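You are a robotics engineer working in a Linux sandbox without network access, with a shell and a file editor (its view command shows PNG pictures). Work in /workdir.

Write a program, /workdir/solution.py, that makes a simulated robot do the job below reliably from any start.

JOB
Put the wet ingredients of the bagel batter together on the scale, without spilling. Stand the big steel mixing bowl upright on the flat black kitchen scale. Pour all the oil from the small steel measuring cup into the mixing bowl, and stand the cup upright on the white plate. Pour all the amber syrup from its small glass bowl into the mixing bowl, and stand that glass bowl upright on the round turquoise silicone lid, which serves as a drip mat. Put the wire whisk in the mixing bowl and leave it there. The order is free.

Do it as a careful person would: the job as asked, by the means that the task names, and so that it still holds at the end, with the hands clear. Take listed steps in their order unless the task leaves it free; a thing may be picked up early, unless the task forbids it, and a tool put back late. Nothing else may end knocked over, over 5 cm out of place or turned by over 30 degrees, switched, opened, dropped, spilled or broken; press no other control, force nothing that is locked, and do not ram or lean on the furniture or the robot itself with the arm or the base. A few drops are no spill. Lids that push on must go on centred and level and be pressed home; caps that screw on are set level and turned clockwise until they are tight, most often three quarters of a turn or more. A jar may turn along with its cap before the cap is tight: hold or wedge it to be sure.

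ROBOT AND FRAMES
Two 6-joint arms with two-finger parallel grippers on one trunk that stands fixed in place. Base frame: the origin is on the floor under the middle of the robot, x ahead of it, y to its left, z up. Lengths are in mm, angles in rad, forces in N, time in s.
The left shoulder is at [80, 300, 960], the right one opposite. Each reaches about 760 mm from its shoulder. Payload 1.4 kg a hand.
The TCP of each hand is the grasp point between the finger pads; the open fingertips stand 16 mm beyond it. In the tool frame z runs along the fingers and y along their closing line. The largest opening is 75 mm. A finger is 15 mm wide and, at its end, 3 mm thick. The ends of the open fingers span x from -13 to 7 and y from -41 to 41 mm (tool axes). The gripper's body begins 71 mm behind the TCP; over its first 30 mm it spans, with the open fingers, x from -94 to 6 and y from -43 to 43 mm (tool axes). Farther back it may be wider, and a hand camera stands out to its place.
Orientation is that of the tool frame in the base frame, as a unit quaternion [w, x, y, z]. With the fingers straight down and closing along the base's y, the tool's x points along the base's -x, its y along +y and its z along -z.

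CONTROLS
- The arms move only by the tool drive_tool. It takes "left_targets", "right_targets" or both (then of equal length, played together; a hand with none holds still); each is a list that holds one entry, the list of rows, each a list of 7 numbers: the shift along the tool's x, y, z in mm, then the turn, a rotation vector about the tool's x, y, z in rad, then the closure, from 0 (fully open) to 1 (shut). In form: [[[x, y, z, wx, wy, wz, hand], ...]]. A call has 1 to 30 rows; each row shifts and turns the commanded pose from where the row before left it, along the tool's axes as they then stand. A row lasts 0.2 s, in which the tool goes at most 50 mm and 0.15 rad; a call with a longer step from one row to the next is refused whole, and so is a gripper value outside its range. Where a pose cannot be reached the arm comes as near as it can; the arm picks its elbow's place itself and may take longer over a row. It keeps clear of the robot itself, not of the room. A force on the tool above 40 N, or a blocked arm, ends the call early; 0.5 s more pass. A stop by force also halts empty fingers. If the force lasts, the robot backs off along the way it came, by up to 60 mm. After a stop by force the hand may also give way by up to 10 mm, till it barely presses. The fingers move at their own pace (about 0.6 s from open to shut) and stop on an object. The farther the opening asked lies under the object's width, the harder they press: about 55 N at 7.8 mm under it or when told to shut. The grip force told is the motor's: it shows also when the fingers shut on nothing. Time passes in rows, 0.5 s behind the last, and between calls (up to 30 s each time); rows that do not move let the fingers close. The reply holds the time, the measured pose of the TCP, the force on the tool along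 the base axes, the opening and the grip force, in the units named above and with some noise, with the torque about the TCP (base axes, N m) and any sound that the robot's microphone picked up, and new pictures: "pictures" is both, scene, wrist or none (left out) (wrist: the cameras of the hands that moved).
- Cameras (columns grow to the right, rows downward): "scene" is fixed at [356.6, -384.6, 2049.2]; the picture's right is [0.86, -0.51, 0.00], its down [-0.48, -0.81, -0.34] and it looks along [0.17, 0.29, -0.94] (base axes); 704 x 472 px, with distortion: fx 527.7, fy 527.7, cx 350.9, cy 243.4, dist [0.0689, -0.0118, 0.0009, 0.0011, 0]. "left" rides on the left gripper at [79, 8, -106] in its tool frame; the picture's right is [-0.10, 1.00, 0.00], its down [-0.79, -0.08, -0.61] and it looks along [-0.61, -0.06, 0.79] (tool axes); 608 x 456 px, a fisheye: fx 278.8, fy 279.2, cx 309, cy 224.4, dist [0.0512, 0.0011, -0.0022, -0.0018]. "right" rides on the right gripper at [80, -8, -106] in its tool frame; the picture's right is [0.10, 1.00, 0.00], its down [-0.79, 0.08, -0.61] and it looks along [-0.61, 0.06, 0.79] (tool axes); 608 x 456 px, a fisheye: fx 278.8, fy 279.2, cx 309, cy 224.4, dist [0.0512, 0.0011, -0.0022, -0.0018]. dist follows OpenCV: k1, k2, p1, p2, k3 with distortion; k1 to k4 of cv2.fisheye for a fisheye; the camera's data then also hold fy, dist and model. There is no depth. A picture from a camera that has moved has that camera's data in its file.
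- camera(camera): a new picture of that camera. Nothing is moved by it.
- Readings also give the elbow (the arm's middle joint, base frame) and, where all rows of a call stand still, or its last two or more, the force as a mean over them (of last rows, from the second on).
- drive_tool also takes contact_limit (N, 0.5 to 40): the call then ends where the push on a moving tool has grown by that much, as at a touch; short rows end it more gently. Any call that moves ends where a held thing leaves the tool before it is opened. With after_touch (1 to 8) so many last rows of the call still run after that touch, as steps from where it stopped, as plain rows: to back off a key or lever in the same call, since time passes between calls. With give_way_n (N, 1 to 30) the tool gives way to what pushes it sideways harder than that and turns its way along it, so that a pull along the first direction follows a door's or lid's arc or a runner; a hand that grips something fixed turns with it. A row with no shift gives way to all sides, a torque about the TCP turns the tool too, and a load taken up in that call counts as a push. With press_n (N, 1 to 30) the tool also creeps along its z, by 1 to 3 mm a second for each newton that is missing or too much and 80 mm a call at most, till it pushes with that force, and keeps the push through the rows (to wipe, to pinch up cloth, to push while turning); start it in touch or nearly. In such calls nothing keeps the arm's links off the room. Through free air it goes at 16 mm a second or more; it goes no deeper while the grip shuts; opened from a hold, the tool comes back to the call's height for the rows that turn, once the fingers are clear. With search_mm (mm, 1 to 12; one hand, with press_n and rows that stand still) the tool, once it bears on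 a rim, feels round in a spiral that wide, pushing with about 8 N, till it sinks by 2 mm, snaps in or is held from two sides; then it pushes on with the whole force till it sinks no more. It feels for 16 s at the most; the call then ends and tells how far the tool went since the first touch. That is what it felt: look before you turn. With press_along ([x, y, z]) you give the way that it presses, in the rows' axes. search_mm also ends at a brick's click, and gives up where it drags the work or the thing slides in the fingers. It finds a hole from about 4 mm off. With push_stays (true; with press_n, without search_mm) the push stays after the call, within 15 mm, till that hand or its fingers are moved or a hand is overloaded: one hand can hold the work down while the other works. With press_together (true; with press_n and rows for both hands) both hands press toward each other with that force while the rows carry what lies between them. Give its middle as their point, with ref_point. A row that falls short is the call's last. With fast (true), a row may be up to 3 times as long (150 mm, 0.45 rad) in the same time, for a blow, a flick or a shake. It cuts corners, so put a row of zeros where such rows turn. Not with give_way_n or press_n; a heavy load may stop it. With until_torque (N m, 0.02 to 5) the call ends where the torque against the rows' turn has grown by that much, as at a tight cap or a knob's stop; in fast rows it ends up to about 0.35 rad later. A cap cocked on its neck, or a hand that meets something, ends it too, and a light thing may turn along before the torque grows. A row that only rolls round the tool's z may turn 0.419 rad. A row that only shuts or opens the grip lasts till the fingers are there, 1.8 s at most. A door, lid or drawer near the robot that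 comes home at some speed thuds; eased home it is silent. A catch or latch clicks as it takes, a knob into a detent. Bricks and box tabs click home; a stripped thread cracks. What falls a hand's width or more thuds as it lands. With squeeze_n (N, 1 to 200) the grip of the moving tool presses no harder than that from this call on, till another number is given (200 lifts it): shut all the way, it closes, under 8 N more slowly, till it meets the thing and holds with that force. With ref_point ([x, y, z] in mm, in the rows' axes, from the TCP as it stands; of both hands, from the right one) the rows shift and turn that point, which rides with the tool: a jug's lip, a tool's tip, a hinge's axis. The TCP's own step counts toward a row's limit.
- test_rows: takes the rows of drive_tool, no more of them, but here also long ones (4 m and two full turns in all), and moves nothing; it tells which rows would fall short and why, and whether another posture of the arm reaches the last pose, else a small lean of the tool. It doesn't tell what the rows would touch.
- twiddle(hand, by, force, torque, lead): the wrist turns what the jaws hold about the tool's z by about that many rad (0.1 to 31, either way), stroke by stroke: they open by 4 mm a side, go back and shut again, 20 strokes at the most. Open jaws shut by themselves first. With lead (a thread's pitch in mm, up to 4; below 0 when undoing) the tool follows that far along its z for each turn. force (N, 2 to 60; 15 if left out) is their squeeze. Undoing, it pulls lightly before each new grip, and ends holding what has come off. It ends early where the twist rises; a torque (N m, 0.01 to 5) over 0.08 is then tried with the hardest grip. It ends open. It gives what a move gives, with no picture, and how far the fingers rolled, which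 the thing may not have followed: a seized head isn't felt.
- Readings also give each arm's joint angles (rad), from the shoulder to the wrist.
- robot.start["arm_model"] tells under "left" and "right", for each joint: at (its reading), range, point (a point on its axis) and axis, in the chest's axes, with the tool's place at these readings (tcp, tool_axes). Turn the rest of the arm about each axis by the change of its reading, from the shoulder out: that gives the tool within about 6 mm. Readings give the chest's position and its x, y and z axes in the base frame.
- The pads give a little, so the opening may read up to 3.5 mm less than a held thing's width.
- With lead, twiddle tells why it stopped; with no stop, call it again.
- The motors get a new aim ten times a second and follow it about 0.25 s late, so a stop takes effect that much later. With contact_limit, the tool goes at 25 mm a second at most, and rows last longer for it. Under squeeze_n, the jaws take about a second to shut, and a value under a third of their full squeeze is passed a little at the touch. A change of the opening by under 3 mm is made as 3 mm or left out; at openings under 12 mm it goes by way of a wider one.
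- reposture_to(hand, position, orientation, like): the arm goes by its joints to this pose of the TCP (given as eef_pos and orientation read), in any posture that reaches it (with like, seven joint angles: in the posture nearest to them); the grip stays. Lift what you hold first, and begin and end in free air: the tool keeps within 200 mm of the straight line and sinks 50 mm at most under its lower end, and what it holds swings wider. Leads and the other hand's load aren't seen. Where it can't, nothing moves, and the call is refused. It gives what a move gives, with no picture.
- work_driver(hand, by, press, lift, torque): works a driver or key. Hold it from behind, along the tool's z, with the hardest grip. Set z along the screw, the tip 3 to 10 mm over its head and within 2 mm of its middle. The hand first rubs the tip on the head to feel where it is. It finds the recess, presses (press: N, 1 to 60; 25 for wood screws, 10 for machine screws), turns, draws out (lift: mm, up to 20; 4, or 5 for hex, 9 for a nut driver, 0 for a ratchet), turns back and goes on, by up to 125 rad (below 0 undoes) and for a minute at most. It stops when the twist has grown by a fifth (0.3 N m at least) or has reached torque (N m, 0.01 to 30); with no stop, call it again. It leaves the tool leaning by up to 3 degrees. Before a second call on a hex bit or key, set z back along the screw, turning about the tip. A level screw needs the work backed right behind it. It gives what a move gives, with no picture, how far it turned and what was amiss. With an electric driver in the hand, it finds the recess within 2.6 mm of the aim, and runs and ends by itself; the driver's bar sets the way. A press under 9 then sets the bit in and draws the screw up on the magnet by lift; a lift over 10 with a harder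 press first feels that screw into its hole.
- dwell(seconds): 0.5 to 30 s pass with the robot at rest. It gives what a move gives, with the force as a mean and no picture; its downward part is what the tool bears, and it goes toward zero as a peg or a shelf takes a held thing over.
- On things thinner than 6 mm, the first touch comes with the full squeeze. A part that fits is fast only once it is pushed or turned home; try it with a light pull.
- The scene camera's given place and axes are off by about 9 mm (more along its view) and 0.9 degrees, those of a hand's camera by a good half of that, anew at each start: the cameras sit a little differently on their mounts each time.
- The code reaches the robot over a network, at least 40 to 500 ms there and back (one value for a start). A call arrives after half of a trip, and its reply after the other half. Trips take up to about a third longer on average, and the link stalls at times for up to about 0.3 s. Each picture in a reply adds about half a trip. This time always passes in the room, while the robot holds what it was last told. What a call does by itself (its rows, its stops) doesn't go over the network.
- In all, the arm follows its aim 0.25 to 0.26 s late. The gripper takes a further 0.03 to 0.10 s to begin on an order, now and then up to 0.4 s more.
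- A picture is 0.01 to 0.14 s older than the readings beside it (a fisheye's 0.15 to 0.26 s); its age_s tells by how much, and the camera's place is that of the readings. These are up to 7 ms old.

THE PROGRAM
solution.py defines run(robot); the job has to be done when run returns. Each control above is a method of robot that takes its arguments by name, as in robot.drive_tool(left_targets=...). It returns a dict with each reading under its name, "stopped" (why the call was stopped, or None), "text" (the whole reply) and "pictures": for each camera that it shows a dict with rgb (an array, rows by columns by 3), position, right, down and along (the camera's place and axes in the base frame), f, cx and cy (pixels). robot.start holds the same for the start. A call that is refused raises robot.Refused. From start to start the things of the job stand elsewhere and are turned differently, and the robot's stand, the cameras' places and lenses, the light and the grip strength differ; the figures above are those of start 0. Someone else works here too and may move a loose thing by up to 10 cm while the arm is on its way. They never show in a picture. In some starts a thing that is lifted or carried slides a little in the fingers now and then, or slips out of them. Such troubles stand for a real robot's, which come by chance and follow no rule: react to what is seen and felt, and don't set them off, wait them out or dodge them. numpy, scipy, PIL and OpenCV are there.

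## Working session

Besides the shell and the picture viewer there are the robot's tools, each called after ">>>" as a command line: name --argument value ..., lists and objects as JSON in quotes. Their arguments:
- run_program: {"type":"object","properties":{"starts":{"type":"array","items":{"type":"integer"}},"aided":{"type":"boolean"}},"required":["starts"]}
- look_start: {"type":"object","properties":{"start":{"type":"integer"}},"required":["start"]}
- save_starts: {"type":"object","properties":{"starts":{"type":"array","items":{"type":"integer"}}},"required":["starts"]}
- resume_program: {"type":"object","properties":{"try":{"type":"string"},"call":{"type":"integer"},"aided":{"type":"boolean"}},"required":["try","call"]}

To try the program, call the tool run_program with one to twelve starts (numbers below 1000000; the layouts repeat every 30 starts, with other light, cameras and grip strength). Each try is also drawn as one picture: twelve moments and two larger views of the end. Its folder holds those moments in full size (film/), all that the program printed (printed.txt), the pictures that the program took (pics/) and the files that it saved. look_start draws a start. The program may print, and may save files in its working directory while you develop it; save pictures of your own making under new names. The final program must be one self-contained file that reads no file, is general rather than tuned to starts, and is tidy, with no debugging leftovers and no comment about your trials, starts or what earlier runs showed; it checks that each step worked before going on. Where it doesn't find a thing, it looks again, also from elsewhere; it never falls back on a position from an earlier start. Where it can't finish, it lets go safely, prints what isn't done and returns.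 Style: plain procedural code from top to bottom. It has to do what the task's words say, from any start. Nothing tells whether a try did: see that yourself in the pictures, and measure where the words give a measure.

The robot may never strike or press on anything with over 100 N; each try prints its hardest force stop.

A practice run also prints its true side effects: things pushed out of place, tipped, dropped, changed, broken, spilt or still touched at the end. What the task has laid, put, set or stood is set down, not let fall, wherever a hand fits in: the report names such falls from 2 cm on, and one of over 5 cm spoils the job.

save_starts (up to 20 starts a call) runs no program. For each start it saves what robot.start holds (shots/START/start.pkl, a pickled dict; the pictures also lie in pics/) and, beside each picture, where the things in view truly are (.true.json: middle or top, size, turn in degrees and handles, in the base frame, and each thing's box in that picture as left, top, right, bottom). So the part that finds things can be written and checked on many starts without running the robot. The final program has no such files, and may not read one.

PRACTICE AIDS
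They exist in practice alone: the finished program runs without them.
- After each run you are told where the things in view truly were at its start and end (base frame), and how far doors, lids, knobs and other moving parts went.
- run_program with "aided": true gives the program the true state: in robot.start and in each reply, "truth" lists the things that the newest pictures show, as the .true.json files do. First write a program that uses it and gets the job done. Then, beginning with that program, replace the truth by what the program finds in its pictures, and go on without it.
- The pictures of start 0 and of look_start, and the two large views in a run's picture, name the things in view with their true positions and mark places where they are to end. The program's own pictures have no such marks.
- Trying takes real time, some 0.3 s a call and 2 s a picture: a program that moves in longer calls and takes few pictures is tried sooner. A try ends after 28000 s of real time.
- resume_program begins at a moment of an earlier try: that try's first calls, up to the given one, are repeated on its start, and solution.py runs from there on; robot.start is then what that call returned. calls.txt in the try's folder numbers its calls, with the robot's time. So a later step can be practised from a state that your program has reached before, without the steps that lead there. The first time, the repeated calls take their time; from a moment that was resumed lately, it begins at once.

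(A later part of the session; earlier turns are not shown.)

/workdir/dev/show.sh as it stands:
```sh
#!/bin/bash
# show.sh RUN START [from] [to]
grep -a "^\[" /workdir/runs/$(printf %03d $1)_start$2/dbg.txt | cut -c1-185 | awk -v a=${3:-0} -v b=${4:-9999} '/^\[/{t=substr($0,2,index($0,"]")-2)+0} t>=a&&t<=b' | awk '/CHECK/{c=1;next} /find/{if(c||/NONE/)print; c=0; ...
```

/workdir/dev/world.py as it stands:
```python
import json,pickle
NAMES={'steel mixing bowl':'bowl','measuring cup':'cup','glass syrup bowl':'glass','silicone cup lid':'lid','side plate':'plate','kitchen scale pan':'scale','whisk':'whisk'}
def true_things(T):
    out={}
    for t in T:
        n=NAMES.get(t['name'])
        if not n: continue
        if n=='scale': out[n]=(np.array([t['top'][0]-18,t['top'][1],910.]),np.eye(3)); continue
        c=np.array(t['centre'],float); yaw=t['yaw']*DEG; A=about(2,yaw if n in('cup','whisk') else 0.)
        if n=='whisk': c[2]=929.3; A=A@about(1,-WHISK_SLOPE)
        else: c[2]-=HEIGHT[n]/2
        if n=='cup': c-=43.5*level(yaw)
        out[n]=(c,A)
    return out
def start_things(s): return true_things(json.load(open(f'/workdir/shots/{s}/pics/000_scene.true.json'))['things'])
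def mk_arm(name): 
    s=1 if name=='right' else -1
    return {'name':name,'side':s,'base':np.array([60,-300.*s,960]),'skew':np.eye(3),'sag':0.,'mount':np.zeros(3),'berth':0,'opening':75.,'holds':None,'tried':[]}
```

>>> run_program --starts '[62,107,136,111,126,71,73,79,80,81,82,83]' --aided true

```text
start 62: the program ran to its end; ended at 509 s after 198 calls; force stops 0; side effects: none; picture: runs/044_start62/film.png
truly, at the start (base frame, mm): steel mixing bowl middle [510.0, -420.0, 972.0], turned -90.0 degrees; kitchen scale pan top [628.0, -160.0, 928.0], turned -90.0 degrees; measuring cup middle [732.0, 60.0, 936.0], turned 0.0 degrees; side plate middle [485.0, 237.0, 920.0], turned 40.0 degrees; glass syrup bowl middle [775.0, -283.0, 935.0], turned -1.0 degrees; silicone cup lid middle [720.0, -468.0, 920.0], turned -180.0 degrees; whisk middle [440.0, -150.0, 937.0], turned 90.0 degrees; baking unit top drawer middle [609.0, 150.0, 723.0], slid to 0.0 (shut 0.0, open 380.0); bowl cupboard drawer middle [609.0, -475.0, 734.0], slid to 0.0 (shut 0.0, open 380.0)
truly, at the end (base frame, mm): steel mixing bowl middle [627.0, -156.0, 990.0], turned -74.0 degrees; kitchen scale pan top [628.0, -160.0, 928.0], turned -90.0 degrees; measuring cup middle [520.0, 248.0, 942.0], turned 7.0 degrees; side plate middle [485.0, 237.0, 920.0], turned 40.0 degrees; glass syrup bowl middle [707.0, -466.0, 955.0], turned -22.0 degrees; silicone cup lid middle [720.0, -468.0, 920.0], turned -180.0 degrees; whisk middle [625.0, -210.0, 1023.0], turned 85.0 degrees
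truly, parts that move: baking unit top drawer slides from 0 (shut) to 380 (open) mm: 0 at the start, 0 to 0 on the way, 0 at the end; bowl cupboard drawer slides from 0 (shut) to 380 (open) mm: 0 at the start, 0 to 0 on the way, 0 at the end; kitchen scale tare button slides from 0 (shut) to 2 (open) mm: -0 at the start, -0 to -0 on the way, -0 at the end
[509] All four steps are done.

start 107: the program ran to its end; ended at 600 s after 200 calls; force stops 0; side effects: none; picture: runs/044_start107/film.png
truly, at the start (base frame, mm): steel mixing bowl middle [479.0, -290.0, 972.0], turned -93.0 degrees; kitchen scale pan top [628.0, 40.0, 928.0], turned -90.0 degrees; measuring cup middle [732.0, 260.0, 936.0], turned 0.0 degrees; side plate middle [476.0, 347.0, 920.0], turned 7.0 degrees; glass syrup bowl middle [751.0, -107.0, 935.0], turned 8.0 degrees; silicone cup lid middle [710.0, -268.0, 920.0], turned -52.0 degrees; whisk middle [416.0, 31.0, 937.0], turned -88.0 degrees; kitchen scale tare button middle [524.0, -15.0, 929.0], slid to -0.0 (shut 0.0, open 2.0); kitchen scale middle [610.0, 40.0, 919.0], turned -90.0 degrees; baking unit top drawer middle [609.0, 350.0, 723.0], slid to 0.0 (shut 0.0, open 380.0)
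truly, at the end (base frame, mm): steel mixing bowl middle [628.0, 46.0, 990.0], turned -31.0 degrees; kitchen scale pan top [628.0, 40.0, 928.0], turned -90.0 degrees; measuring cup middle [514.0, 336.0, 942.0], turned -9.0 degrees; side plate middle [476.0, 347.0, 920.0], turned 7.0 degrees; glass syrup bowl middle [710.0, -269.0, 955.0], turned 5.0 degrees; silicone cup lid middle [710.0, -268.0, 920.0], turned -52.0 degrees; whisk middle [587.0, 11.0, 1024.0], turned 37.0 degrees
truly, parts that move: kitchen scale tare button slides from 0 (shut) to 2 (open) mm: -0 at the start, -0 to -0 on the way, -0 at the end; baking unit top drawer slides from 0 (shut) to 380 (open) mm: 0 at the start, 0 to 0 on the way, 0 at the end; bowl cupboard drawer slides from 0 (shut) to 380 (open) mm: 0 at the start, 0 to 0 on the way, 0 at the end
[600] All four steps are done.

start 136: the program ran to its end; ended at 524 s after 189 calls; force stops 0; side effects: none; picture: runs/044_start136/film.png
truly, at the start (base frame, mm): steel mixing bowl middle [510.0, -170.0, 972.0], turned -90.0 degrees; kitchen scale pan top [628.0, 90.0, 928.0], turned -90.0 degrees; measuring cup middle [732.0, 310.0, 936.0], turned 0.0 degrees; side plate middle [492.0, 416.0, 920.0], turned 59.0 degrees; glass syrup bowl middle [700.0, -90.0, 935.0], turned -90.0 degrees; silicone cup lid middle [725.0, -270.0, 920.0], turned -179.0 degrees; whisk middle [440.0, 100.0, 937.0], turned 90.0 degrees; kitchen scale tare button middle [524.0, 35.0, 929.0], slid to -0.0 (shut 0.0, open 2.0); baking unit top drawer middle [609.0, 400.0, 723.0], slid to 0.0 (shut 0.0, open 380.0); kitchen scale middle [610.0, 90.0, 919.0], turned -90.0 degrees; bowl cupboard drawer middle [609.0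, -225.0, 734.0], slid to 0.0 (shut 0.0, open 380.0)
truly, at the end (base frame, mm): steel mixing bowl middle [634.0, 103.0, 990.0], turned -76.0 degrees; kitchen scale pan top [628.0, 90.0, 928.0], turned -90.0 degrees; measuring cup middle [526.0, 423.0, 942.0], turned 28.0 degrees; side plate middle [492.0, 416.0, 920.0], turned 59.0 degrees; glass syrup bowl middle [719.0, -271.0, 955.0], turned -109.0 degrees; silicone cup lid middle [727.0, -270.0, 920.0], turned -179.0 degrees; whisk middle [611.0, 52.0, 1024.0], turned 55.0 degrees
truly, parts that move: kitchen scale tare button slides from 0 (shut) to 2 (open) mm: -0 at the start, -0 to -0 on the way, -0 at the end; baking unit top drawer slides from 0 (shut) to 380 (open) mm: 0 at the start, 0 to 0 on the way, 0 at the end; bowl cupboard drawer slides from 0 (shut) to 380 (open) mm: 0 at the start, 0 to 0 on the way, 0 at the end
[523] All four steps are done.

start 111: the program ran to its end; ended at 542 s after 188 calls; force stops 0; side effects: none; picture: runs/044_start111/film.png
truly, at the start (base frame, mm): steel mixing bowl middle [510.0, -220.0, 972.0], turned -90.0 degrees; kitchen scale pan top [628.0, 40.0, 928.0], turned -90.0 degrees; measuring cup middle [732.0, 260.0, 936.0], turned 0.0 degrees; side plate middle [494.0, 351.0, 920.0], turned -18.0 degrees; glass syrup bowl middle [740.0, -109.0, 935.0], turned 12.0 degrees; silicone cup lid middle [726.0, -246.0, 920.0], turned 0.0 degrees; whisk middle [440.0, 50.0, 937.0], turned 90.0 degrees; baking unit top drawer middle [609.0, 350.0, 723.0], slid to 0.0 (shut 0.0, open 380.0); bowl cupboard drawer middle [609.0, -275.0, 734.0], slid to 0.0 (shut 0.0, open 380.0); kitchen scale tare button middle [524.0, -15.0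, 929.0], slid to -0.0 (shut 0.0, open 2.0); kitchen scale middle [610.0, 40.0, 919.0], turned -90.0 degrees
truly, at the end (base frame, mm): steel mixing bowl middle [643.0, 51.0, 990.0], turned -145.0 degrees; kitchen scale pan top [628.0, 40.0, 928.0], turned -90.0 degrees; measuring cup middle [540.0, 361.0, 942.0], turned 16.0 degrees; side plate middle [494.0, 351.0, 920.0], turned -18.0 degrees; glass syrup bowl middle [720.0, -247.0, 955.0], turned 15.0 degrees; silicone cup lid middle [726.0, -246.0, 920.0], turned -1.0 degrees; whisk middle [638.0, -4.0, 1024.0], turned 82.0 degrees
truly, parts that move: baking unit top drawer slides from 0 (shut) to 380 (open) mm: 0 at the start, 0 to 0 on the way, 0 at the end; bowl cupboard drawer slides from 0 (shut) to 380 (open) mm: 0 at the start, 0 to 0 on the way, 0 at the end; kitchen scale tare button slides from 0 (shut) to 2 (open) mm: -0 at the start, -0 to -0 on the way, -0 at the end
[542] All four steps are done.

start 126: the program ran to its end; ended at 608 s after 190 calls; force stops 0; side effects: none; picture: runs/044_start126/film.png
truly, at the start (base frame, mm): steel mixing bowl middle [510.0, -170.0, 972.0], turned -90.0 degrees; kitchen scale pan top [628.0, 90.0, 928.0], turned -90.0 degrees; measuring cup middle [732.0, 310.0, 936.0], turned 0.0 degrees; side plate middle [500.0, 426.0, 920.0], turned -32.0 degrees; glass syrup bowl middle [712.0, -66.0, 935.0], turned 107.0 degrees; silicone cup lid middle [709.0, -277.0, 920.0], turned 90.0 degrees; whisk middle [440.0, 100.0, 937.0], turned 90.0 degrees; kitchen scale tare button middle [524.0, 35.0, 929.0], slid to -0.0 (shut 0.0, open 2.0); baking unit top drawer middle [609.0, 400.0, 723.0], slid to 0.0 (shut 0.0, open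 380.0); kitchen scale middle [610.0, 90.0, 919.0], turned -90.0 degrees; bowl cupboard drawer middle [609.0, -225.0, 734.0], slid to 0.0 (shut 0.0, open 380.0)
truly, at the end (base frame, mm): steel mixing bowl middle [637.0, 95.0, 990.0], turned -147.0 degrees; kitchen scale pan top [628.0, 90.0, 928.0], turned -90.0 degrees; measuring cup middle [547.0, 429.0, 942.0], turned 1.0 degrees; side plate middle [500.0, 426.0, 920.0], turned -32.0 degrees; glass syrup bowl middle [706.0, -279.0, 955.0], turned 97.0 degrees; silicone cup lid middle [710.0, -277.0, 920.0], turned 90.0 degrees; whisk middle [615.0, 45.0, 1025.0], turned 58.0 degrees
truly, parts that move: kitchen scale tare button slides from 0 (shut) to 2 (open) mm: -0 at the start, -0 to -0 on the way, -0 at the end; baking unit top drawer slides from 0 (shut) to 380 (open) mm: 0 at the start, 0 to 0 on the way, 0 at the end; bowl cupboard drawer slides from 0 (shut) to 380 (open) mm: 0 at the start, 0 to 0 on the way, 0 at the end
[607] All four steps are done.

start 71: the program ran to its end; ended at 739 s after 258 calls; force stops 0; side effects: none; picture: runs/044_start71/film.png
truly, at the start (base frame, mm): steel mixing bowl middle [510.0, -320.0, 972.0], turned -90.0 degrees; kitchen scale pan top [628.0, -60.0, 928.0], turned -90.0 degrees; measuring cup middle [732.0, 160.0, 936.0], turned 0.0 degrees; side plate middle [507.0, 274.0, 920.0], turned 69.0 degrees; glass syrup bowl middle [796.0, -171.0, 935.0], turned 33.0 degrees; silicone cup lid middle [712.0, -359.0, 920.0], turned 92.0 degrees; whisk middle [440.0, -50.0, 937.0], turned 90.0 degrees; baking unit top drawer middle [609.0, 250.0, 723.0], slid to 0.0 (shut 0.0, open 380.0)
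truly, at the end (base frame, mm): steel mixing bowl middle [632.0, -60.0, 990.0], turned -157.0 degrees; kitchen scale pan top [628.0, -60.0, 928.0], turned -90.0 degrees; measuring cup middle [543.0, 299.0, 942.0], turned 33.0 degrees; side plate middle [507.0, 274.0, 920.0], turned 69.0 degrees; glass syrup bowl middle [711.0, -359.0, 955.0], turned 2.0 degrees; silicone cup lid middle [713.0, -359.0, 920.0], turned 92.0 degrees; whisk middle [624.0, -115.0, 1025.0], turned 93.0 degrees
truly, parts that move: baking unit top drawer slides from 0 (shut) to 380 (open) mm: 0 at the start, 0 to 0 on the way, 0 at the end; kitchen scale tare button slides from 0 (shut) to 2 (open) mm: -0 at the start, -0 to -0 on the way, -0 at the end
[738] All four steps are done.

start 73: the program ran to its end; ended at 677 s after 252 calls; force stops 0; side effects: none; picture: runs/044_start73/film.png
truly, at the start (base frame, mm): steel mixing bowl middle [512.0, -244.0, 972.0], turned 90.0 degrees; kitchen scale pan top [628.0, 40.0, 928.0], turned -90.0 degrees; measuring cup middle [732.0, 260.0, 936.0], turned 0.0 degrees; side plate middle [538.0, 332.0, 920.0], turned -90.0 degrees; glass syrup bowl middle [717.0, -110.0, 935.0], turned -101.0 degrees; silicone cup lid middle [729.0, -273.0, 920.0], turned 171.0 degrees; whisk middle [440.0, 50.0, 937.0], turned 90.0 degrees; baking unit top drawer middle [609.0, 350.0, 723.0], slid to 0.0 (shut 0.0, open 380.0); bowl cupboard drawer middle [609.0, -275.0, 734.0], slid to 0.0 (shut 0.0, open 380.0); kitchen scale tare button middle [524.0, -15.0, 929.0], slid to -0.0 (shut 0.0, open 2.0); kitchen scale middle [610.0, 40.0, 919.0], turned -90.0 degrees
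truly, at the end (base frame, mm): steel mixing bowl middle [636.0, 45.0, 990.0], turned 76.0 degrees; kitchen scale pan top [628.0, 40.0, 928.0], turned -90.0 degrees; measuring cup middle [580.0, 337.0, 942.0], turned 8.0 degrees; side plate middle [538.0, 332.0, 920.0], turned -90.0 degrees; glass syrup bowl middle [730.0, -272.0, 955.0], turned -126.0 degrees; silicone cup lid middle [729.0, -273.0, 920.0], turned 171.0 degrees; whisk middle [605.0, -1.0, 1023.0], turned 52.0 degrees
truly, parts that move: baking unit top drawer slides from 0 (shut) to 380 (open) mm: 0 at the start, 0 to 0 on the way, 0 at the end; bowl cupboard drawer slides from 0 (shut) to 380 (open) mm: 0 at the start, 0 to 0 on the way, 0 at the end; kitchen scale tare button slides from 0 (shut) to 2 (open) mm: -0 at the start, -0 to -0 on the way, -0 at the end
[129] Setback: the right arm: it did not get through
[677] All four steps are done.

start 79: the simulator could not run this start; take another

start 80: the program ran to its end; ended at 509 s after 179 calls; force stops 0; side effects: none; picture: runs/044_start80/film.png
truly, at the start (base frame, mm): steel mixing bowl middle [510.0, -120.0, 972.0], turned -90.0 degrees; kitchen scale pan top [628.0, 140.0, 928.0], turned -90.0 degrees; measuring cup middle [732.0, 360.0, 936.0], turned 0.0 degrees; side plate middle [498.0, 456.0, 920.0], turned -14.0 degrees; glass syrup bowl middle [713.0, -17.0, 935.0], turned 86.0 degrees; silicone cup lid middle [729.0, -222.0, 920.0], turned -91.0 degrees; whisk middle [440.0, 150.0, 937.0], turned 90.0 degrees; kitchen scale tare button middle [524.0, 85.0, 929.0], slid to -0.0 (shut 0.0, open 2.0); kitchen scale middle [610.0, 140.0, 919.0], turned -90.0 degrees; bowl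 cupboard drawer middle [609.0, -175.0, 734.0], slid to 0.0 (shut 0.0, open 380.0); baking unit top drawer middle [609.0, 450.0, 723.0], slid to 0.0 (shut 0.0, open 380.0)
truly, at the end (base frame, mm): steel mixing bowl middle [630.0, 143.0, 990.0], turned -54.0 degrees; kitchen scale pan top [628.0, 140.0, 928.0], turned -90.0 degrees; measuring cup middle [514.0, 414.0, 942.0], turned -74.0 degrees; side plate middle [498.0, 456.0, 920.0], turned -14.0 degrees; glass syrup bowl middle [725.0, -225.0, 955.0], turned 89.0 degrees; silicone cup lid middle [729.0, -222.0, 920.0], turned -91.0 degrees; whisk middle [615.0, 83.0, 1027.0], turned 51.0 degrees
truly, parts that move: kitchen scale tare button slides from 0 (shut) to 2 (open) mm: -0 at the start, -0 to -0 on the way, -0 at the end; bowl cupboard drawer slides from 0 (shut) to 380 (open) mm: 0 at the start, 0 to 0 on the way, 0 at the end; baking unit top drawer slides from 0 (shut) to 380 (open) mm: 0 at the start, 0 to 0 on the way, 0 at the end
[509] All four steps are done.

start 81: the program ran to its end; ended at 660 s after 221 calls; force stops 0; side effects: none; picture: runs/044_start81/film.png
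truly, at the start (base frame, mm): steel mixing bowl middle [510.0, -220.0, 972.0], turned -90.0 degrees; kitchen scale pan top [628.0, 40.0, 928.0], turned -90.0 degrees; measuring cup middle [732.0, 260.0, 936.0], turned 0.0 degrees; side plate middle [494.0, 351.0, 920.0], turned -18.0 degrees; glass syrup bowl middle [740.0, -109.0, 935.0], turned 12.0 degrees; silicone cup lid middle [726.0, -246.0, 920.0], turned 0.0 degrees; whisk middle [440.0, 50.0, 937.0], turned 90.0 degrees; baking unit top drawer middle [609.0, 350.0, 723.0], slid to 0.0 (shut 0.0, open 380.0); bowl cupboard drawer middle [609.0, -275.0, 734.0], slid to 0.0 (shut 0.0, open 380.0); kitchen scale tare button middle [524.0, -15.0, 929.0], slid to -0.0 (shut 0.0, open 2.0); kitchen scale middle [610.0, 40.0, 919.0], turned -90.0 degrees
truly, at the end (base frame, mm): steel mixing bowl middle [626.0, 28.0, 990.0], turned -84.0 degrees; kitchen scale pan top [628.0, 40.0, 928.0], turned -90.0 degrees; measuring cup middle [536.0, 346.0, 942.0], turned -10.0 degrees; side plate middle [494.0, 351.0, 920.0], turned -18.0 degrees; glass syrup bowl middle [723.0, -243.0, 955.0], turned 4.0 degrees; silicone cup lid middle [727.0, -246.0, 920.0], turned 0.0 degrees; whisk middle [577.0, 51.0, 1024.0], turned -25.0 degrees
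truly, parts that move: baking unit top drawer slides from 0 (shut) to 380 (open) mm: 0 at the start, 0 to 0 on the way, 0 at the end; bowl cupboard drawer slides from 0 (shut) to 380 (open) mm: 0 at the start, 0 to 0 on the way, 0 at the end; kitchen scale tare button slides from 0 (shut) to 2 (open) mm: -0 at the start, -0 to -0 on the way, -0 at the end
[660] All four steps are done.

start 82: the program ran to its end; ended at 608 s after 216 calls; force stops 0; side effects: none; picture: runs/044_start82/film.png
truly, at the start (base frame, mm): steel mixing bowl middle [506.0, -245.0, 972.0], turned -177.0 degrees; kitchen scale pan top [628.0, 40.0, 928.0], turned -90.0 degrees; measuring cup middle [732.0, 260.0, 936.0], turned 0.0 degrees; side plate middle [503.0, 392.0, 920.0], turned 66.0 degrees; glass syrup bowl middle [739.0, -114.0, 935.0], turned 108.0 degrees; silicone cup lid middle [731.0, -313.0, 920.0], turned -4.0 degrees; whisk middle [440.0, 50.0, 937.0], turned 90.0 degrees; baking unit top drawer middle [609.0, 350.0, 723.0], slid to 0.0 (shut 0.0, open 380.0); bowl cupboard drawer middle [609.0, -275.0, 734.0], slid to 0.0 (shut 0.0, open 380.0); kitchen scale tare button middle [524.0, -15.0, 929.0], slid to -0.0 (shut 0.0, open 2.0); kitchen scale middle [610.0, 40.0, 919.0], turned -90.0 degrees
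truly, at the end (base frame, mm): steel mixing bowl middle [630.0, 42.0, 990.0], turned 177.0 degrees; kitchen scale pan top [628.0, 40.0, 928.0], turned -90.0 degrees; measuring cup middle [543.0, 380.0, 942.0], turned -14.0 degrees; side plate middle [503.0, 392.0, 920.0], turned 66.0 degrees; glass syrup bowl middle [726.0, -316.0, 955.0], turned 116.0 degrees; silicone cup lid middle [731.0, -313.0, 920.0], turned -4.0 degrees; whisk middle [606.0, -4.0, 1026.0], turned 58.0 degrees
truly, parts that move: baking unit top drawer slides from 0 (shut) to 380 (open) mm: 0 at the start, 0 to 0 on the way, 0 at the end; bowl cupboard drawer slides from 0 (shut) to 380 (open) mm: 0 at the start, 0 to 0 on the way, 0 at the end; kitchen scale tare button slides from 0 (shut) to 2 (open) mm: -0 at the start, -0 to -0 on the way, -0 at the end
[608] All four steps are done.

start 83: the program ran to its end; ended at 651 s after 216 calls; force stops 0; side effects: none; picture: runs/044_start83/film.png
truly, at the start (base frame, mm): steel mixing bowl middle [516.0, -244.0, 972.0], turned 92.0 degrees; kitchen scale pan top [628.0, 40.0, 928.0], turned -90.0 degrees; measuring cup middle [732.0, 260.0, 936.0], turned 0.0 degrees; side plate middle [516.0, 347.0, 920.0], turned 6.0 degrees; glass syrup bowl middle [802.0, -112.0, 935.0], turned -23.0 degrees; silicone cup lid middle [727.0, -368.0, 920.0], turned -88.0 degrees; whisk middle [440.0, 50.0, 937.0], turned 90.0 degrees; baking unit top drawer middle [609.0, 350.0, 723.0], slid to 0.0 (shut 0.0, open 380.0); bowl cupboard drawer middle [609.0, -275.0, 734.0], slid to 0.0 (shut 0.0, open 380.0); kitchen scale tare button middle [524.0, -15.0, 929.0], slid to -0.0 (shut 0.0, open 2.0); kitchen scale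 middle [610.0, 40.0, 919.0], turned -90.0 degrees
truly, at the end (base frame, mm): steel mixing bowl middle [641.0, 46.0, 990.0], turned 78.0 degrees; kitchen scale pan top [628.0, 40.0, 928.0], turned -90.0 degrees; measuring cup middle [552.0, 337.0, 942.0], turned -12.0 degrees; side plate middle [516.0, 347.0, 920.0], turned 6.0 degrees; glass syrup bowl middle [724.0, -363.0, 955.0], turned -79.0 degrees; silicone cup lid middle [728.0, -368.0, 920.0], turned -88.0 degrees; whisk middle [611.0, 1.0, 1024.0], turned 53.0 degrees
truly, parts that move: baking unit top drawer slides from 0 (shut) to 380 (open) mm: 0 at the start, 0 to 0 on the way, 0 at the end; bowl cupboard drawer slides from 0 (shut) to 380 (open) mm: 0 at the start, 0 to 0 on the way, 0 at the end; kitchen scale tare button slides from 0 (shut) to 2 (open) mm: -0 at the start, -0 to -0 on the way, -0 at the end
[650] All four steps are done.
```

```bash
cd /workdir; ls; wc -l src/*.py; cat dev/mk.sh; dev/show.sh 44 73 80 200
```

```text
__pycache__
dev
old
pics
runs
shots
solution.py
src
start0
  148 src/a_kin.py
  175 src/b_geo.py
  158 src/c_move.py
  208 src/d_cam.py
  186 src/e_scene.py
  186 src/f_plan.py
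  343 src/g_job.py
 1404 total
#!/bin/bash
# mk.sh final | mk.sh [extra files]
cd /workdir
if [ "$1" = final ]; then cat src/*.py > solution.py; else cat src/*.py dev/world.py dev/dbg.py "$@" > solution.py; fi
python3 -m py_compile solution.py && wc -l solution.py
[ 84.8]   lower 4 calls, left 0.6 lag 3.7
[ 90.7]   hold bowl 0.56 w 13.0 d 26 change [ -9.  28. -19.] [-6. -0. 10.] eb [ 12. -23. -29.] after [-5. -4. -4.] tilt 5->7 {'yaw': 95.0, 'tilt': 10, : [988.0, 1168
[ 90.7] PUT right call 29
[101.9]   settle 1 calls, off [-1.1 -0.8 -3.7] 1.5 deg
[102.7]   hold bowl 0.51 w 6.2 d 26 change [ -8. -34.  17.] [ 2. -5. -4.] eb [ 7. 28. 45.] after [ 2. -9. 35.] tilt 5->7 {'yaw': 46.0, 'tilt': 13, : [910.0, 1099.0]}
[119.3]   settle 9 calls, off [1.4 0.9 3.7] 1.2 deg
[128.2]   ANCHOR aim [ 33.  49.  40.  60. 129.  52.] read [ 33.  46.  37.  54. 131.  55.] time: 128.2
[129.1] PRINT Setback: the right arm: it did not get through
[129.1] PUT right call 52
[129.1]   find radi scale match 0.13 NONE
[136.4]   settle 3 calls, off [ 2.9  0.  -1.1] 0.2 deg
[137.2]   hold bowl 0.52 w 6.2 d 22 change [ 6. -6. -1.] [ 0. -1. -1.] eb [10. -6. 36.] after [  5. -10.  30.] tilt 6->6 {'yaw': 72.0, 'tilt': 8, : [933.0, 1094.0]}
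[150.9]   settle 9 calls, off [0.3 1.2 2.4] 0.9 deg
[158.4]   lower 6 calls, left 8.1 lag 53.3
[161.0] LET_GO right call 75
[161.0]   width 6.5
[170.7]   ** TRUE MOVE bowl [ 37.  24. -24.] to [652.  56. 928.] {'yaw': 72.0, 'tilt': 0, : [928.0, 1053.0]}
[170.7] GRIP glass 7.5 right 1 [100.  35.   1.  -5.]
[170.7] GRIP glass 7.8 right 1 [97. 35.  1. -5.]
[170.7] TAKE bowl call 81
[170.7] GRIP bowl 6.4 left 1 [13. 34. -0.  0.]
```

```bash
cd /workdir; cat src/a_kin.py src/b_geo.py src/c_move.py
```

```text
"""Stand the mixing bowl on the scale, pour syrup and oil into it and lay the whisk in it.

The scene camera finds the things, and a hand's camera corrects their places before each grip.
Every vessel is pinched by its wall. Lengths are in mm, angles in rad.
"""
import itertools

import cv2
import numpy as np
from scipy.spatial.transform import Rotation

DEG = np.pi / 180
UP = np.array([0.0, 0.0, 1.0])
FLAT = np.array([1.0, 1.0, 0.0])


class Setback(Exception):
    """A step did not work as planned."""


# ---------------------------------------------------------------- small mathematics
# Most functions take whole arrays of vectors, poses or joint angles at once.


def turn(vector):
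    """Rotation matrices of rotation vectors."""
    vector = np.array(vector, float)
    return Rotation.from_rotvec(vector.reshape(-1, 3)).as_matrix().reshape(vector.shape + (3,))


def turn_of(matrix):
    """Rotation vectors of rotation matrices."""
    return Rotation.from_matrix(np.array(matrix).reshape(-1, 3, 3)).as_rotvec().reshape(matrix.shape[:-1])


def about(axis, angle):
    return turn(np.multiply.outer(angle, np.eye(3)[axis]))


def apply(matrix, vector):
    return (matrix @ np.asarray(vector, float)[..., None])[..., 0]


def inverse(matrix):
    return np.swapaxes(matrix, -1, -2)


def norm(vector):
    return np.sqrt(np.einsum("...i,...i", vector, vector))


def unit(vector):
    return vector / (norm(vector)[..., None] + 1e-9)


def level(angle):
    """Horizontal unit vectors with these headings."""
    return np.stack([np.cos(angle), np.sin(angle), np.zeros_like(angle)], -1)


def heading_of(vector):
    return np.arctan2(vector[..., 1], vector[..., 0])


def tilt_of(axes):
    return np.arccos(np.clip(axes[..., 2, 2], -1, 1))


def short_of(value, wanted):
    return np.maximum(wanted - value, 0)


def grid(*values):
    """All combinations of the values, as one array for each."""
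    return np.array(list(itertools.product(*values)), float).T


def search(cost, guess, spread, rounds=10, count=160):
    """The parameters of least cost and that cost, by breeding the best samples with ever less noise."""
    random = np.random.default_rng(0)
    best, spread = np.array(guess, float, ndmin=2), np.array(spread, float)
    for share in np.geomspace(1, 0.04, rounds):
        one, two, three = best[random.integers(len(best), size=(3, count))]
        bred = one + random.random((count, 1))**2 * (two - three) + share * spread * random.standard_normal(one.shape)
        tried = np.vstack([best, bred])
        costs = cost(tried)
        best = tried[np.argsort(costs)[:count // 8]]
    return best[0], costs.min()


# ---------------------------------------------------------------- kinematics
# An arm is a dict. Its "skew" and "sag" tell how the hand truly lies against its readings.

BASES = {"left": np.array([60.0, 300, 960]), "right": np.array([60.0, -300, 960])}
UPPER_ARM, FOREARM, WRIST_LINK = 264.0, 252.25, 74.0
WRIST_TO_TCP = np.array([44.0, 0.0, 166.3])
LINK_TO_TOOL = np.array([[0.0, 0, 1], [0, 1, 0], [-1, 0, 0]])
ELBOW_ZERO = 1.811
JOINT_LOW = np.array([-2.583, -1.536, ELBOW_ZERO - np.pi / 2, -1.536, 0.035, -2.059])
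JOINT_HIGH = np.array([3.019, 2.059, 3.054, 1.536, 3.107, 2.059])
JOINT_SPARE = np.array([0.01, 0.01, 0.22, 0.01, 0.01, 0.01])
LONGEST_SPAN = 511.0  # of shoulder to forearm's end; a straighter arm reads forces that are not there
SHOULDER = np.eye(6)[1]


def arm_chain(arm, q):
    """Shoulder, elbow, forearm's end, wrist, wrist link's axes, TCP and tool axes, as read."""
    side, q = arm["side"], np.moveaxis(q, -1, 0)
    plane = about(2, side * q[0])
    shoulder = arm["base"] + 20 * plane[..., 0]
    elbow = shoulder + UPPER_ARM * (plane @ about(1, q[1] - np.pi / 2))[..., 0]
    end = elbow + FOREARM * (plane @ about(1, q[1] + q[2] - ELBOW_ZERO))[..., 0]
    link = plane @ about(1, q[1] + q[2] + q[3] - np.pi / 2)
    wrist = end + WRIST_LINK * link[..., 0]
    axes = link @ about(2, side * (np.pi / 2 - q[4])) @ about(0, side * q[5]) @ LINK_TO_TOOL
    return shoulder, elbow, end, wrist, link, wrist + axes @ WRIST_TO_TCP, axes


def tool_pose(arm, q):
    """Where the hand truly is at these joint angles: TCP and tool axes."""
    position, axes = arm_chain(arm, q)[5:]
    return position - arm["sag"] * UP, axes @ arm["skew"]


def solve_arm(arm, position, axes):
    """Joint angles for tool poses, and the slack left to the arm's limits (mm or degrees)."""
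    side, axes = arm["side"], axes @ arm["skew"].T
    wrist = position + arm["sag"] * UP - axes @ WRIST_TO_TCP - arm["base"]
    heading = heading_of(wrist)
    m = about(2, -heading) @ axes @ LINK_TO_TOOL.T
    yaw = np.arcsin(np.clip(m[..., 1, 0], -1, 1))
    pitch = np.arctan2(-m[..., 2, 0], m[..., 0, 0])
    roll = np.arctan2(-m[..., 1, 2], m[..., 1, 1])
    out = norm(wrist[..., :2]) - 20 - WRIST_LINK * np.cos(pitch)
    up = wrist[..., 2] + WRIST_LINK * np.sin(pitch)
    span = np.hypot(out, up)
    bend = np.arccos((np.clip(span, 100, LONGEST_SPAN)**2 - UPPER_ARM**2 - FOREARM**2) / (2 * UPPER_ARM * FOREARM))
    upper = np.arctan2(-up, out) - np.arctan2(FOREARM * np.sin(bend), UPPER_ARM + FOREARM * np.cos(bend))
    q = np.stack([side * heading, upper + np.pi / 2, bend + ELBOW_ZERO - np.pi / 2,
                  pitch - upper - bend + np.pi / 2 - ELBOW_ZERO, np.pi / 2 - side * yaw, side * roll], -1)
    to_limits = np.delete(np.minimum(q - JOINT_LOW, JOINT_HIGH - q), 2, -1).min(-1) / DEG
    return q, np.minimum.reduce([LONGEST_SPAN + 1 - span, span - 170, to_limits, 75 - np.abs(yaw) / DEG])


def raised(arm, q, height):
    """Joint angles with the hand higher by a turn of the shoulder alone, which is the truest move."""
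    reach = norm((arm_chain(arm, q)[5] - arm["base"]) * FLAT) - 20
    return q - np.multiply.outer(height / np.maximum(reach, 200), SHOULDER)


# ---------------------------------------------------------------- shapes and clearance
# A thing is a pose (at, axes): the middle of its underside, or for the whisk that of its axis.
# x runs toward the cup's handle, the whisk's wires and the scale's far end.

COUNTER, COUNTER_EDGE, BACK_ROW = 910.0, 380.0, 865.0
HEIGHT = {"bowl": 125.0, "cup": 52.0, "glass": 50.0, "lid": 20.0, "plate": 20.0, "scale": 18.0, "whisk": 0.0, "spot": 0.0}
RADIUS = {"bowl": 129.0, "cup": 39.0, "glass": 42.0, "lid": 57.0, "plate": 99.0, "scale": 139.0, "spot": 0.0}
SEAT = {"scale": np.array([18.0, 0, 18]), "lid": np.array([0.0, 0, 20]), "plate": np.array([0.0, 0, 8])}
TARGET = {"bowl": "scale", "glass": "lid", "cup": "plate", "whisk": "bowl"}
LEEWAY = {"bowl": 25.0, "glass": 19.0, "cup": 45.0, "spot": 50.0}
DRAIN_TIME = {"glass": 22.0, "cup": 8.0}
PROFILE = {
    "bowl": np.array([[0, 6], [54.5, 6], [76, 21], [99, 46], [113, 76], [120, 121], [127, 122.0]]),
    "cup": np.array([[0, 2], [34, 2], [35.5, 46], [37, 50.0]]),
    "glass": np.array([[0, 2], [20, 2], [32, 15], [37.5, 30], [39.8, 48.0]]),
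}
SCALE_HALF = np.array([110.0, 85.0])
CUP_HANDLE = np.array([[x, 0, 50, 9.0] for x in range(48, 121, 12)])
WHISK_BALLS = np.array([[x, 0, 0, 10.0] for x in range(-134, -13, 15)]
                       + [[5, 0, 0, 9], [25, 0, 0, 13], [52, 0, 0, 20], [85, 0, 0, 26], [117, 0, 0, 27]])
WHISK_HANDLE, WHISK_GRIP, WHISK_BALLOON = np.array([[-76, 0, 0], [-106, 0, 0], [117, 0, 0.0]])
WHISK_HEIGHT, WHISK_SLOPE, WHISK_LEAN = 19.3, 3.7 * DEG, 35 * DEG
SMALL_RING, LARGE_RING = (level(np.arange(0, 360, step) * DEG) for step in (45, 20))


def shell_balls(name):
    """Balls (x, y, z, radius) that cover a thing, in its own frame."""
    if name == "whisk":
        return WHISK_BALLS
    ring = LARGE_RING if name == "bowl" else SMALL_RING
    balls = np.vstack([np.c_[ring * r + UP * z, np.full(len(ring), 2)] for r, z in PROFILE[name][[1, -3, -1]]])
    return np.vstack([balls, CUP_HANDLE]) if name == "cup" else balls


def finger_balls(opening):
    back = np.array([0, 8, 16, 26, 38, 52.0])
    low, high, thick = 5 + 0.1 * back, -2 - 0.75 * back, np.interp(back, [0, 12, 52], [3, 4.5, 14])
    edges = [np.c_[x, y + 0 * back, 16 - back, 0 * back] for x, y in ((low, 0), (low, thick), (high, 0))]
    one = np.vstack(edges + [[[0, 16, -58, 15], [-30, 10, -58, 15], [-62, 10, -62, 13]]]) + [0, opening / 2, 0, 0]
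    return np.vstack([one, one * [1, -1, 1, 1]])


def hand_balls(arm):
    """The gripper's body, the wrist's barrel, the camera's stalk and the camera, in the tool frame."""
    body = [[x, y, -80, 18] for x in (-10, -44, -78) for y in (-28, 28)]
    barrel = [[-44, 0, z, 32] for z in (-112, -145, -180)]
    y = -8.0 * arm["side"]
    return np.array(body + barrel + [[10, y, -128, 7], [35, y, -124, 7], [58, y, -120, 7], [86, y, -115, 16 + arm["berth"]]])


def placed(balls, position, axes):
    """Balls of a frame in the base frame: middles (poses x balls x 3) and radii."""
    return position[..., None, :] + balls[:, :3] @ inverse(axes), balls[:, 3]


def arm_balls(arm, q):
    """Balls that cover an arm up to its fingers: ten on the upper arm and forearm first, the camera last."""
    shoulder, elbow, end, wrist, link = arm_chain(arm, q)[:5]
    along = unit(end - elbow)
    root = elbow + 14 * along + 58 * np.cross(along, link[..., 1])
    links = [shoulder + (elbow - shoulder) * t for t in (0.5, 0.75)] + [elbow]
    links += [root + (end - root) * t for t in np.linspace(0, 1, 7)] + [wrist + 65 * link[..., 2]]
    hand, radii = placed(hand_balls(arm), *tool_pose(arm, q))
    return np.concatenate([np.stack(links, -2), hand], -2), np.r_[36, 36, 42, [32] * 6, 36, 40, radii]


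def box_distance(outside):
    """Signed distance to a box, from how far a point lies beyond each pair of its sides."""
    return norm(np.maximum(outside, 0)) + np.minimum(outside.max(-1), 0)


def distance_to(name, local):
    """Distance to a thing from points in its own frame."""
    if name == "whisk":
        return (norm(local[..., None, :] - WHISK_BALLS[::2, :3]) - WHISK_BALLS[::2, 3] - 3).min(-1)
    above = np.abs(local[..., 2:] - HEIGHT[name] / 2) - HEIGHT[name] / 2
    radial = norm(local[..., :2])[..., None]
    if name == "scale":
        return box_distance(np.concatenate([np.abs(local[..., :2]) - SCALE_HALF - 11, above], -1))
    if name not in PROFILE:
        return box_distance(np.concatenate([radial - RADIUS[name], above], -1))
    start, step = PROFILE[name][:-1], np.diff(PROFILE[name], axis=0)
    offset = np.concatenate([radial, local[..., 2:]], -1)[..., None, :] - start
    share = np.clip((offset * step).sum(-1) / (step**2).sum(-1), 0, 1)
    distance = norm(offset - share[..., None] * step).min(-1) - 2
    if name == "cup":
        return np.minimum(distance, box_distance(np.abs(local - [82, 0, 50]) - [45, 10, 2]))
    return distance


def gap(middles, radii, things, counter=True):
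    """Least room between the balls and the things, the counter and what stands at its back."""
    room = np.full(middles.shape[:-1], 200.0)
    if counter:
        room = box_distance(np.stack([COUNTER_EDGE - middles[..., 0], middles[..., 2] - COUNTER], -1))
        room = np.minimum(room, box_distance(middles[..., ::2] * [-1, 1] + [BACK_ROW, -COUNTER - 130]))
    for name, (at, axes) in things.items():
        near = norm(middles - at - UP * HEIGHT[name] / 2) - radii < (140 if name == "glass" else 220)
        room[near] = np.minimum(room[near], distance_to(name, (middles[near] - at) @ axes))
    return (room - radii).min(-1)


def without(things, *names):
    return {name: pose for name, pose in things.items() if name not in names}


def standing(things, name, pose):
    """The upright pose at the height of what it stands on there: its target or the counter."""
    place = pose[0] * FLAT + COUNTER * UP
    if name in PROFILE and TARGET[name] in things:
        at, axes = things[TARGET[name]]
        place[..., 2] += SEAT[TARGET[name]][2] * (distance_to(TARGET[name], (place - at) @ axes + UP) < 0)
    return place, about(2, heading_of(pose[1][:, 0]))


def on_target(pose):
    return pose[0][2] > COUNTER + 4


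def seat_of(things, name):
    """The middle of a vessel's target, or the spot where the mixing bowl has to wait."""
    if name == "bowl" and "spot" in things:
        return things["spot"][0]
    at, axes = things[TARGET[name]]
    return at + axes @ SEAT[TARGET[name]]


def in_place(things, name):
    """Whether a vessel stands on its seat, or the whisk leans in the mixing bowl."""
    if name not in things or TARGET[name] not in things:
        return False
    if name == "whisk":
        return norm(things[name][0] - things["bowl"][0] - 100 * UP) < 90
    return norm((things[name][0] - seat_of(things, name)) * FLAT) < LEEWAY["spot" if name == "bowl" and "spot" in things else name]


def room_around(arm, q, things, front=None):
    """Room around the arm and the balls in `front` (tool frame), and between camera and forearm."""
    middles, radii = arm_balls(arm, q)
    own = (norm(middles[..., :10, :] - middles[..., -1:, :]) - radii[:10] - radii[-1]).min(-1)
    room = np.minimum(gap(middles, radii, things), own - 10)
    return room if front is None else np.minimum(room, gap(*placed(front, *tool_pose(arm, q)), things))


def strain(arm, pose, things, front=None, margin=25, rises=0):
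    """Joint angles for tool poses, and a cost for coming near the arm's limits or the things, there or higher up."""
    q, slack = solve_arm(arm, *pose)
    room = room_around(arm, np.stack([raised(arm, q, rise) for rise in np.ravel(rises)]), things, front).min(0)
    return q, 6 * short_of(slack, 1.5) + 0.3 * short_of(slack, 10) + 4 * short_of(room, 6) + 0.5 * short_of(room, margin)


# A hold is the pose of a held thing in the tool frame.


def hold_of(tool, thing):
    return apply(inverse(tool[1]), thing[0] - tool[0]), inverse(tool[1]) @ thing[1]


def thing_pose(hold, tool):
    return tool[0] + apply(tool[1], hold[0]), tool[1] @ hold[1]


def holding_pose(hold, at, axes):
    """Tool poses that bring the held thing to these poses."""
    tool_axes = axes @ inverse(hold[1])
    return at - apply(tool_axes, hold[0]), tool_axes


def front_balls(arm):
    """The fingers and what they hold."""
    if arm["holds"] is None:
        return finger_balls(arm["opening"])
    return np.vstack([finger_balls(12), np.column_stack(placed(shell_balls(arm["holds"]), *arm["hold"]))])


# ---------------------------------------------------------------- motion
# bot holds the robot, its last readings, the arms and the things. An arm's "aim" is its command.

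FULL_OPENING = 75.0
PARKED = np.array([-0.75, -0.45, 1.45, 1.1, np.pi / 2, 0])
LEVERS = np.array([550, 550, 400, 240, 180, 120.0])
USUAL_SAG = 2.0
LOAD_SAG = {None: 0, "bowl": 38, "glass": 8, "cup": 8, "whisk": 6}


def joints(bot, arm):
    return np.delete(bot["readings"][arm["name"] + "_joint angles"], 2)


def hand_pose(bot, arm):
    return tool_pose(arm, joints(bot, arm))


def grip_width(bot, arm):
    return bot["readings"][arm["name"] + "_grip_width"]


def is_full(bot, name):
    return name in DRAIN_TIME and name not in bot["emptied"]


def anchor(bot, arm, q):
    """Command these joint angles outright, so that the rows which follow start from a known pose."""
    arm["aim"] = q
    position, axes = arm_chain(arm, q)[5:]
    x, y, z, w = Rotation.from_matrix(axes).as_quat()
    bot["readings"] = bot["robot"].reposture_to(hand=arm["name"], position=position.tolist(), orientation=[w, x, y, z],
                                                like=np.insert(q, 2, 0).tolist())


def drive(bot, arm, path, **options):
    """Command these joint angles, one set a row."""
    for first in range(0, len(path), 30):
        part = np.vstack([arm["aim"], path[first:first + 30]])
        positions, axes = arm_chain(arm, part)[5:]
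        back = inverse(axes[:-1])
        closure = np.full(len(back), 1 - arm["opening"] / FULL_OPENING)
        rows = np.c_[apply(back, np.diff(positions, axis=0)), turn_of(back @ axes[1:]), closure]
        bot["readings"] = bot["robot"].drive_tool(**{arm["name"] + "_targets": [rows.tolist()]}, **options)
        arm["aim"] = part[-1]
        stopped, (position, reached) = bot["readings"]["stopped"], arm_chain(arm, joints(bot, arm))[5:]
        astray = norm(position - positions[-1]) > 70 or norm(turn_of(reached.T @ axes[-1])) > 20 * DEG
        if stopped or astray:
            anchor(bot, arm, joints(bot, arm))
            raise Setback(f"the {arm['name']} arm: {stopped or 'it did not get through'}")


def follow(bot, arm, stops, speed=1.0):
    """Run through these joint angles, starting and ending softly; speed 1 peaks at 200 mm/s."""
    stops = np.vstack([arm["aim"], np.clip(stops, JOINT_LOW + JOINT_SPARE, JOINT_HIGH - JOINT_SPARE)])
    fine = np.vstack([stops[:1]] + [np.linspace(a, b, 20)[1:] for a, b in zip(stops, stops[1:])])
    positions, axes = arm_chain(arm, fine)[5:]
    steps = np.maximum(norm(np.diff(positions, axis=0)) / 40, norm(turn_of(inverse(axes[:-1]) @ axes[1:])) / 0.12)
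    length = np.r_[0, np.cumsum(steps + 1e-6)] / speed
    count = int(length[-1] + min(length[-1], 3)) + 1
    pace = np.minimum(np.minimum(np.arange(1, count + 1), np.arange(count, 0, -1)), 4)
    marks = np.r_[np.cumsum(pace) / pace.sum(), 1] * length[-1]
    drive(bot, arm, np.stack([np.interp(marks, length, joint) for joint in fine.T], -1))


def set_opening(bot, arm, opening, rows=4, **options):
    arm["opening"] = opening
    drive(bot, arm, np.tile(arm["aim"], (rows, 1)), **options)


def settle(bot, arm, goal, within=2.0, tries=9):
    """Move the command on, past the joints' friction, until the soft arm reads the goal."""
    wanted, before = tool_pose(arm, goal), None
    for _ in range(tries):
        now = joints(bot, arm)
        position, axes = tool_pose(arm, now)
        if norm(position - wanted[0]) < within and norm(turn_of(axes.T @ wanted[1])) < 1.5 * DEG:
            return
        step = goal - now
        if before is not None:
            stuck = (np.abs(now - before) < 0.3 * np.abs(step)) & (np.abs(step) * LEVERS > 1)
            step += stuck * np.sign(step) * 2 / LEVERS
        before = now
        follow(bot, arm, goal + np.clip(arm["aim"] + step - goal, -0.1, 0.1), 0.4)


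def lower(bot, arm, height, push=12):
    """Turn the shoulder until the TCP is down at this height, or bears on something."""
    sinking, stalled = False, 0
    for _ in range(24):
        before = hand_pose(bot, arm)[0][2]
        if before < height + 1 or stalled > (push if sinking else push + 30):
            return
        step = min(max(before - height - 8, 4), 25, before - height + 1)
        follow(bot, arm, raised(arm, arm["aim"], -step), 0.3)
        sunk = before - hand_pose(bot, arm)[0][2]
        sinking = sinking or sunk > 0.6 * step
        stalled = 0 if sunk > 0.6 * step else stalled + step - sunk


def via_points(arm, q):
    """Joint angles above, beside and behind a posture, with the hand as level as it is there."""
    position, axes = tool_pose(arm, q)
    up, back, aside = grid([25, 55, 100, 160, 230], [0, 50, 120, 220], [-0.15, 0, 0.15])
    inward = unit((arm["base"] - position) * FLAT)
    points, slack = solve_arm(arm, position + np.outer(up, UP) + np.outer(back, inward), axes)
    points[:, 0] += aside
    return np.vstack([points[slack > 2], raised(arm, q, np.array([30, 60, 120, 200])), np.r_[q[0], PARKED[1:]]])


def find_route(bot, arm, start, goal, margin=28):
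    """Stops on a short way to the goal that keeps the margin, or as much room as its two ends have."""
    front, things, ends = front_balls(arm), bot["things"], np.array([start, goal])
    end_places, end_axes = tool_pose(arm, ends)
    end_room = room_around(arm, ends, things, front)

    def legs(a, b):
        q = np.linspace(*np.broadcast_arrays(a, b), 18, axis=-2)
        positions, axes = tool_pose(arm, q)
        room = room_around(arm, q, things, front)
        wanted = np.minimum(margin, (end_room + 0.25 * norm(positions[..., None, :] - end_places)).min(-1))
        lack = short_of(room, wanted - 2) + 10 * short_of(room, np.minimum(wanted - 4, 6))
        if is_full(bot, arm["holds"]):
            lack += 5 * short_of(max(tilt_of(end_axes @ arm["hold"][1]).max(), 19 * DEG), tilt_of(axes @ arm["hold"][1])) / DEG
        return norm((b - a) * LEVERS) + 40 * lack.max(-1), lack.max(-1)

    if legs(start, goal)[1] == 0:
        return [goal]
    leaving, arriving = (np.vstack([q, via_points(arm, q)]) for q in ends)
    (out_cost, out_lack), (in_cost, in_lack) = legs(start, leaving), legs(arriving, goal)
    least = out_cost[:, None] + in_cost + norm((leaving[:, None] - arriving) * LEVERS)
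    order = np.argsort(least, axis=None)
    best = (np.inf,)
    for batch in np.array_split(order[:900], 12):
        i, j = np.unravel_index(batch, least.shape)
        if least[i[0], j[0]] > best[0]:
            break
        cost, lack = legs(leaving[i], arriving[j])
        cost, lack = cost + out_cost[i] + in_cost[j], np.maximum.reduce([lack, out_lack[i], in_lack[j]])
        k = cost.argmin()
        best = min(best, (cost[k], lack[k], i[k], j[k]))
    if best[1] > 45:
        raise Setback(f"no free way for the {arm['name']} arm")
    return [leaving[best[2]], arriving[best[3]], goal]


def travel(bot, arm, goal):
    route = np.array(find_route(bot, arm, joints(bot, arm), goal))
    follow(bot, arm, raised(arm, route, LOAD_SAG[arm["holds"]]), 0.5 if arm["holds"] else 1.0)


def park(bot, arm):
    """Take the arm up and aside. How its hand truly lies has to be found anew after that."""
    travel(bot, arm, PARKED)
    anchor(bot, arm, PARKED)
    arm["skew"], arm["sag"] = np.eye(3), USUAL_SAG
```

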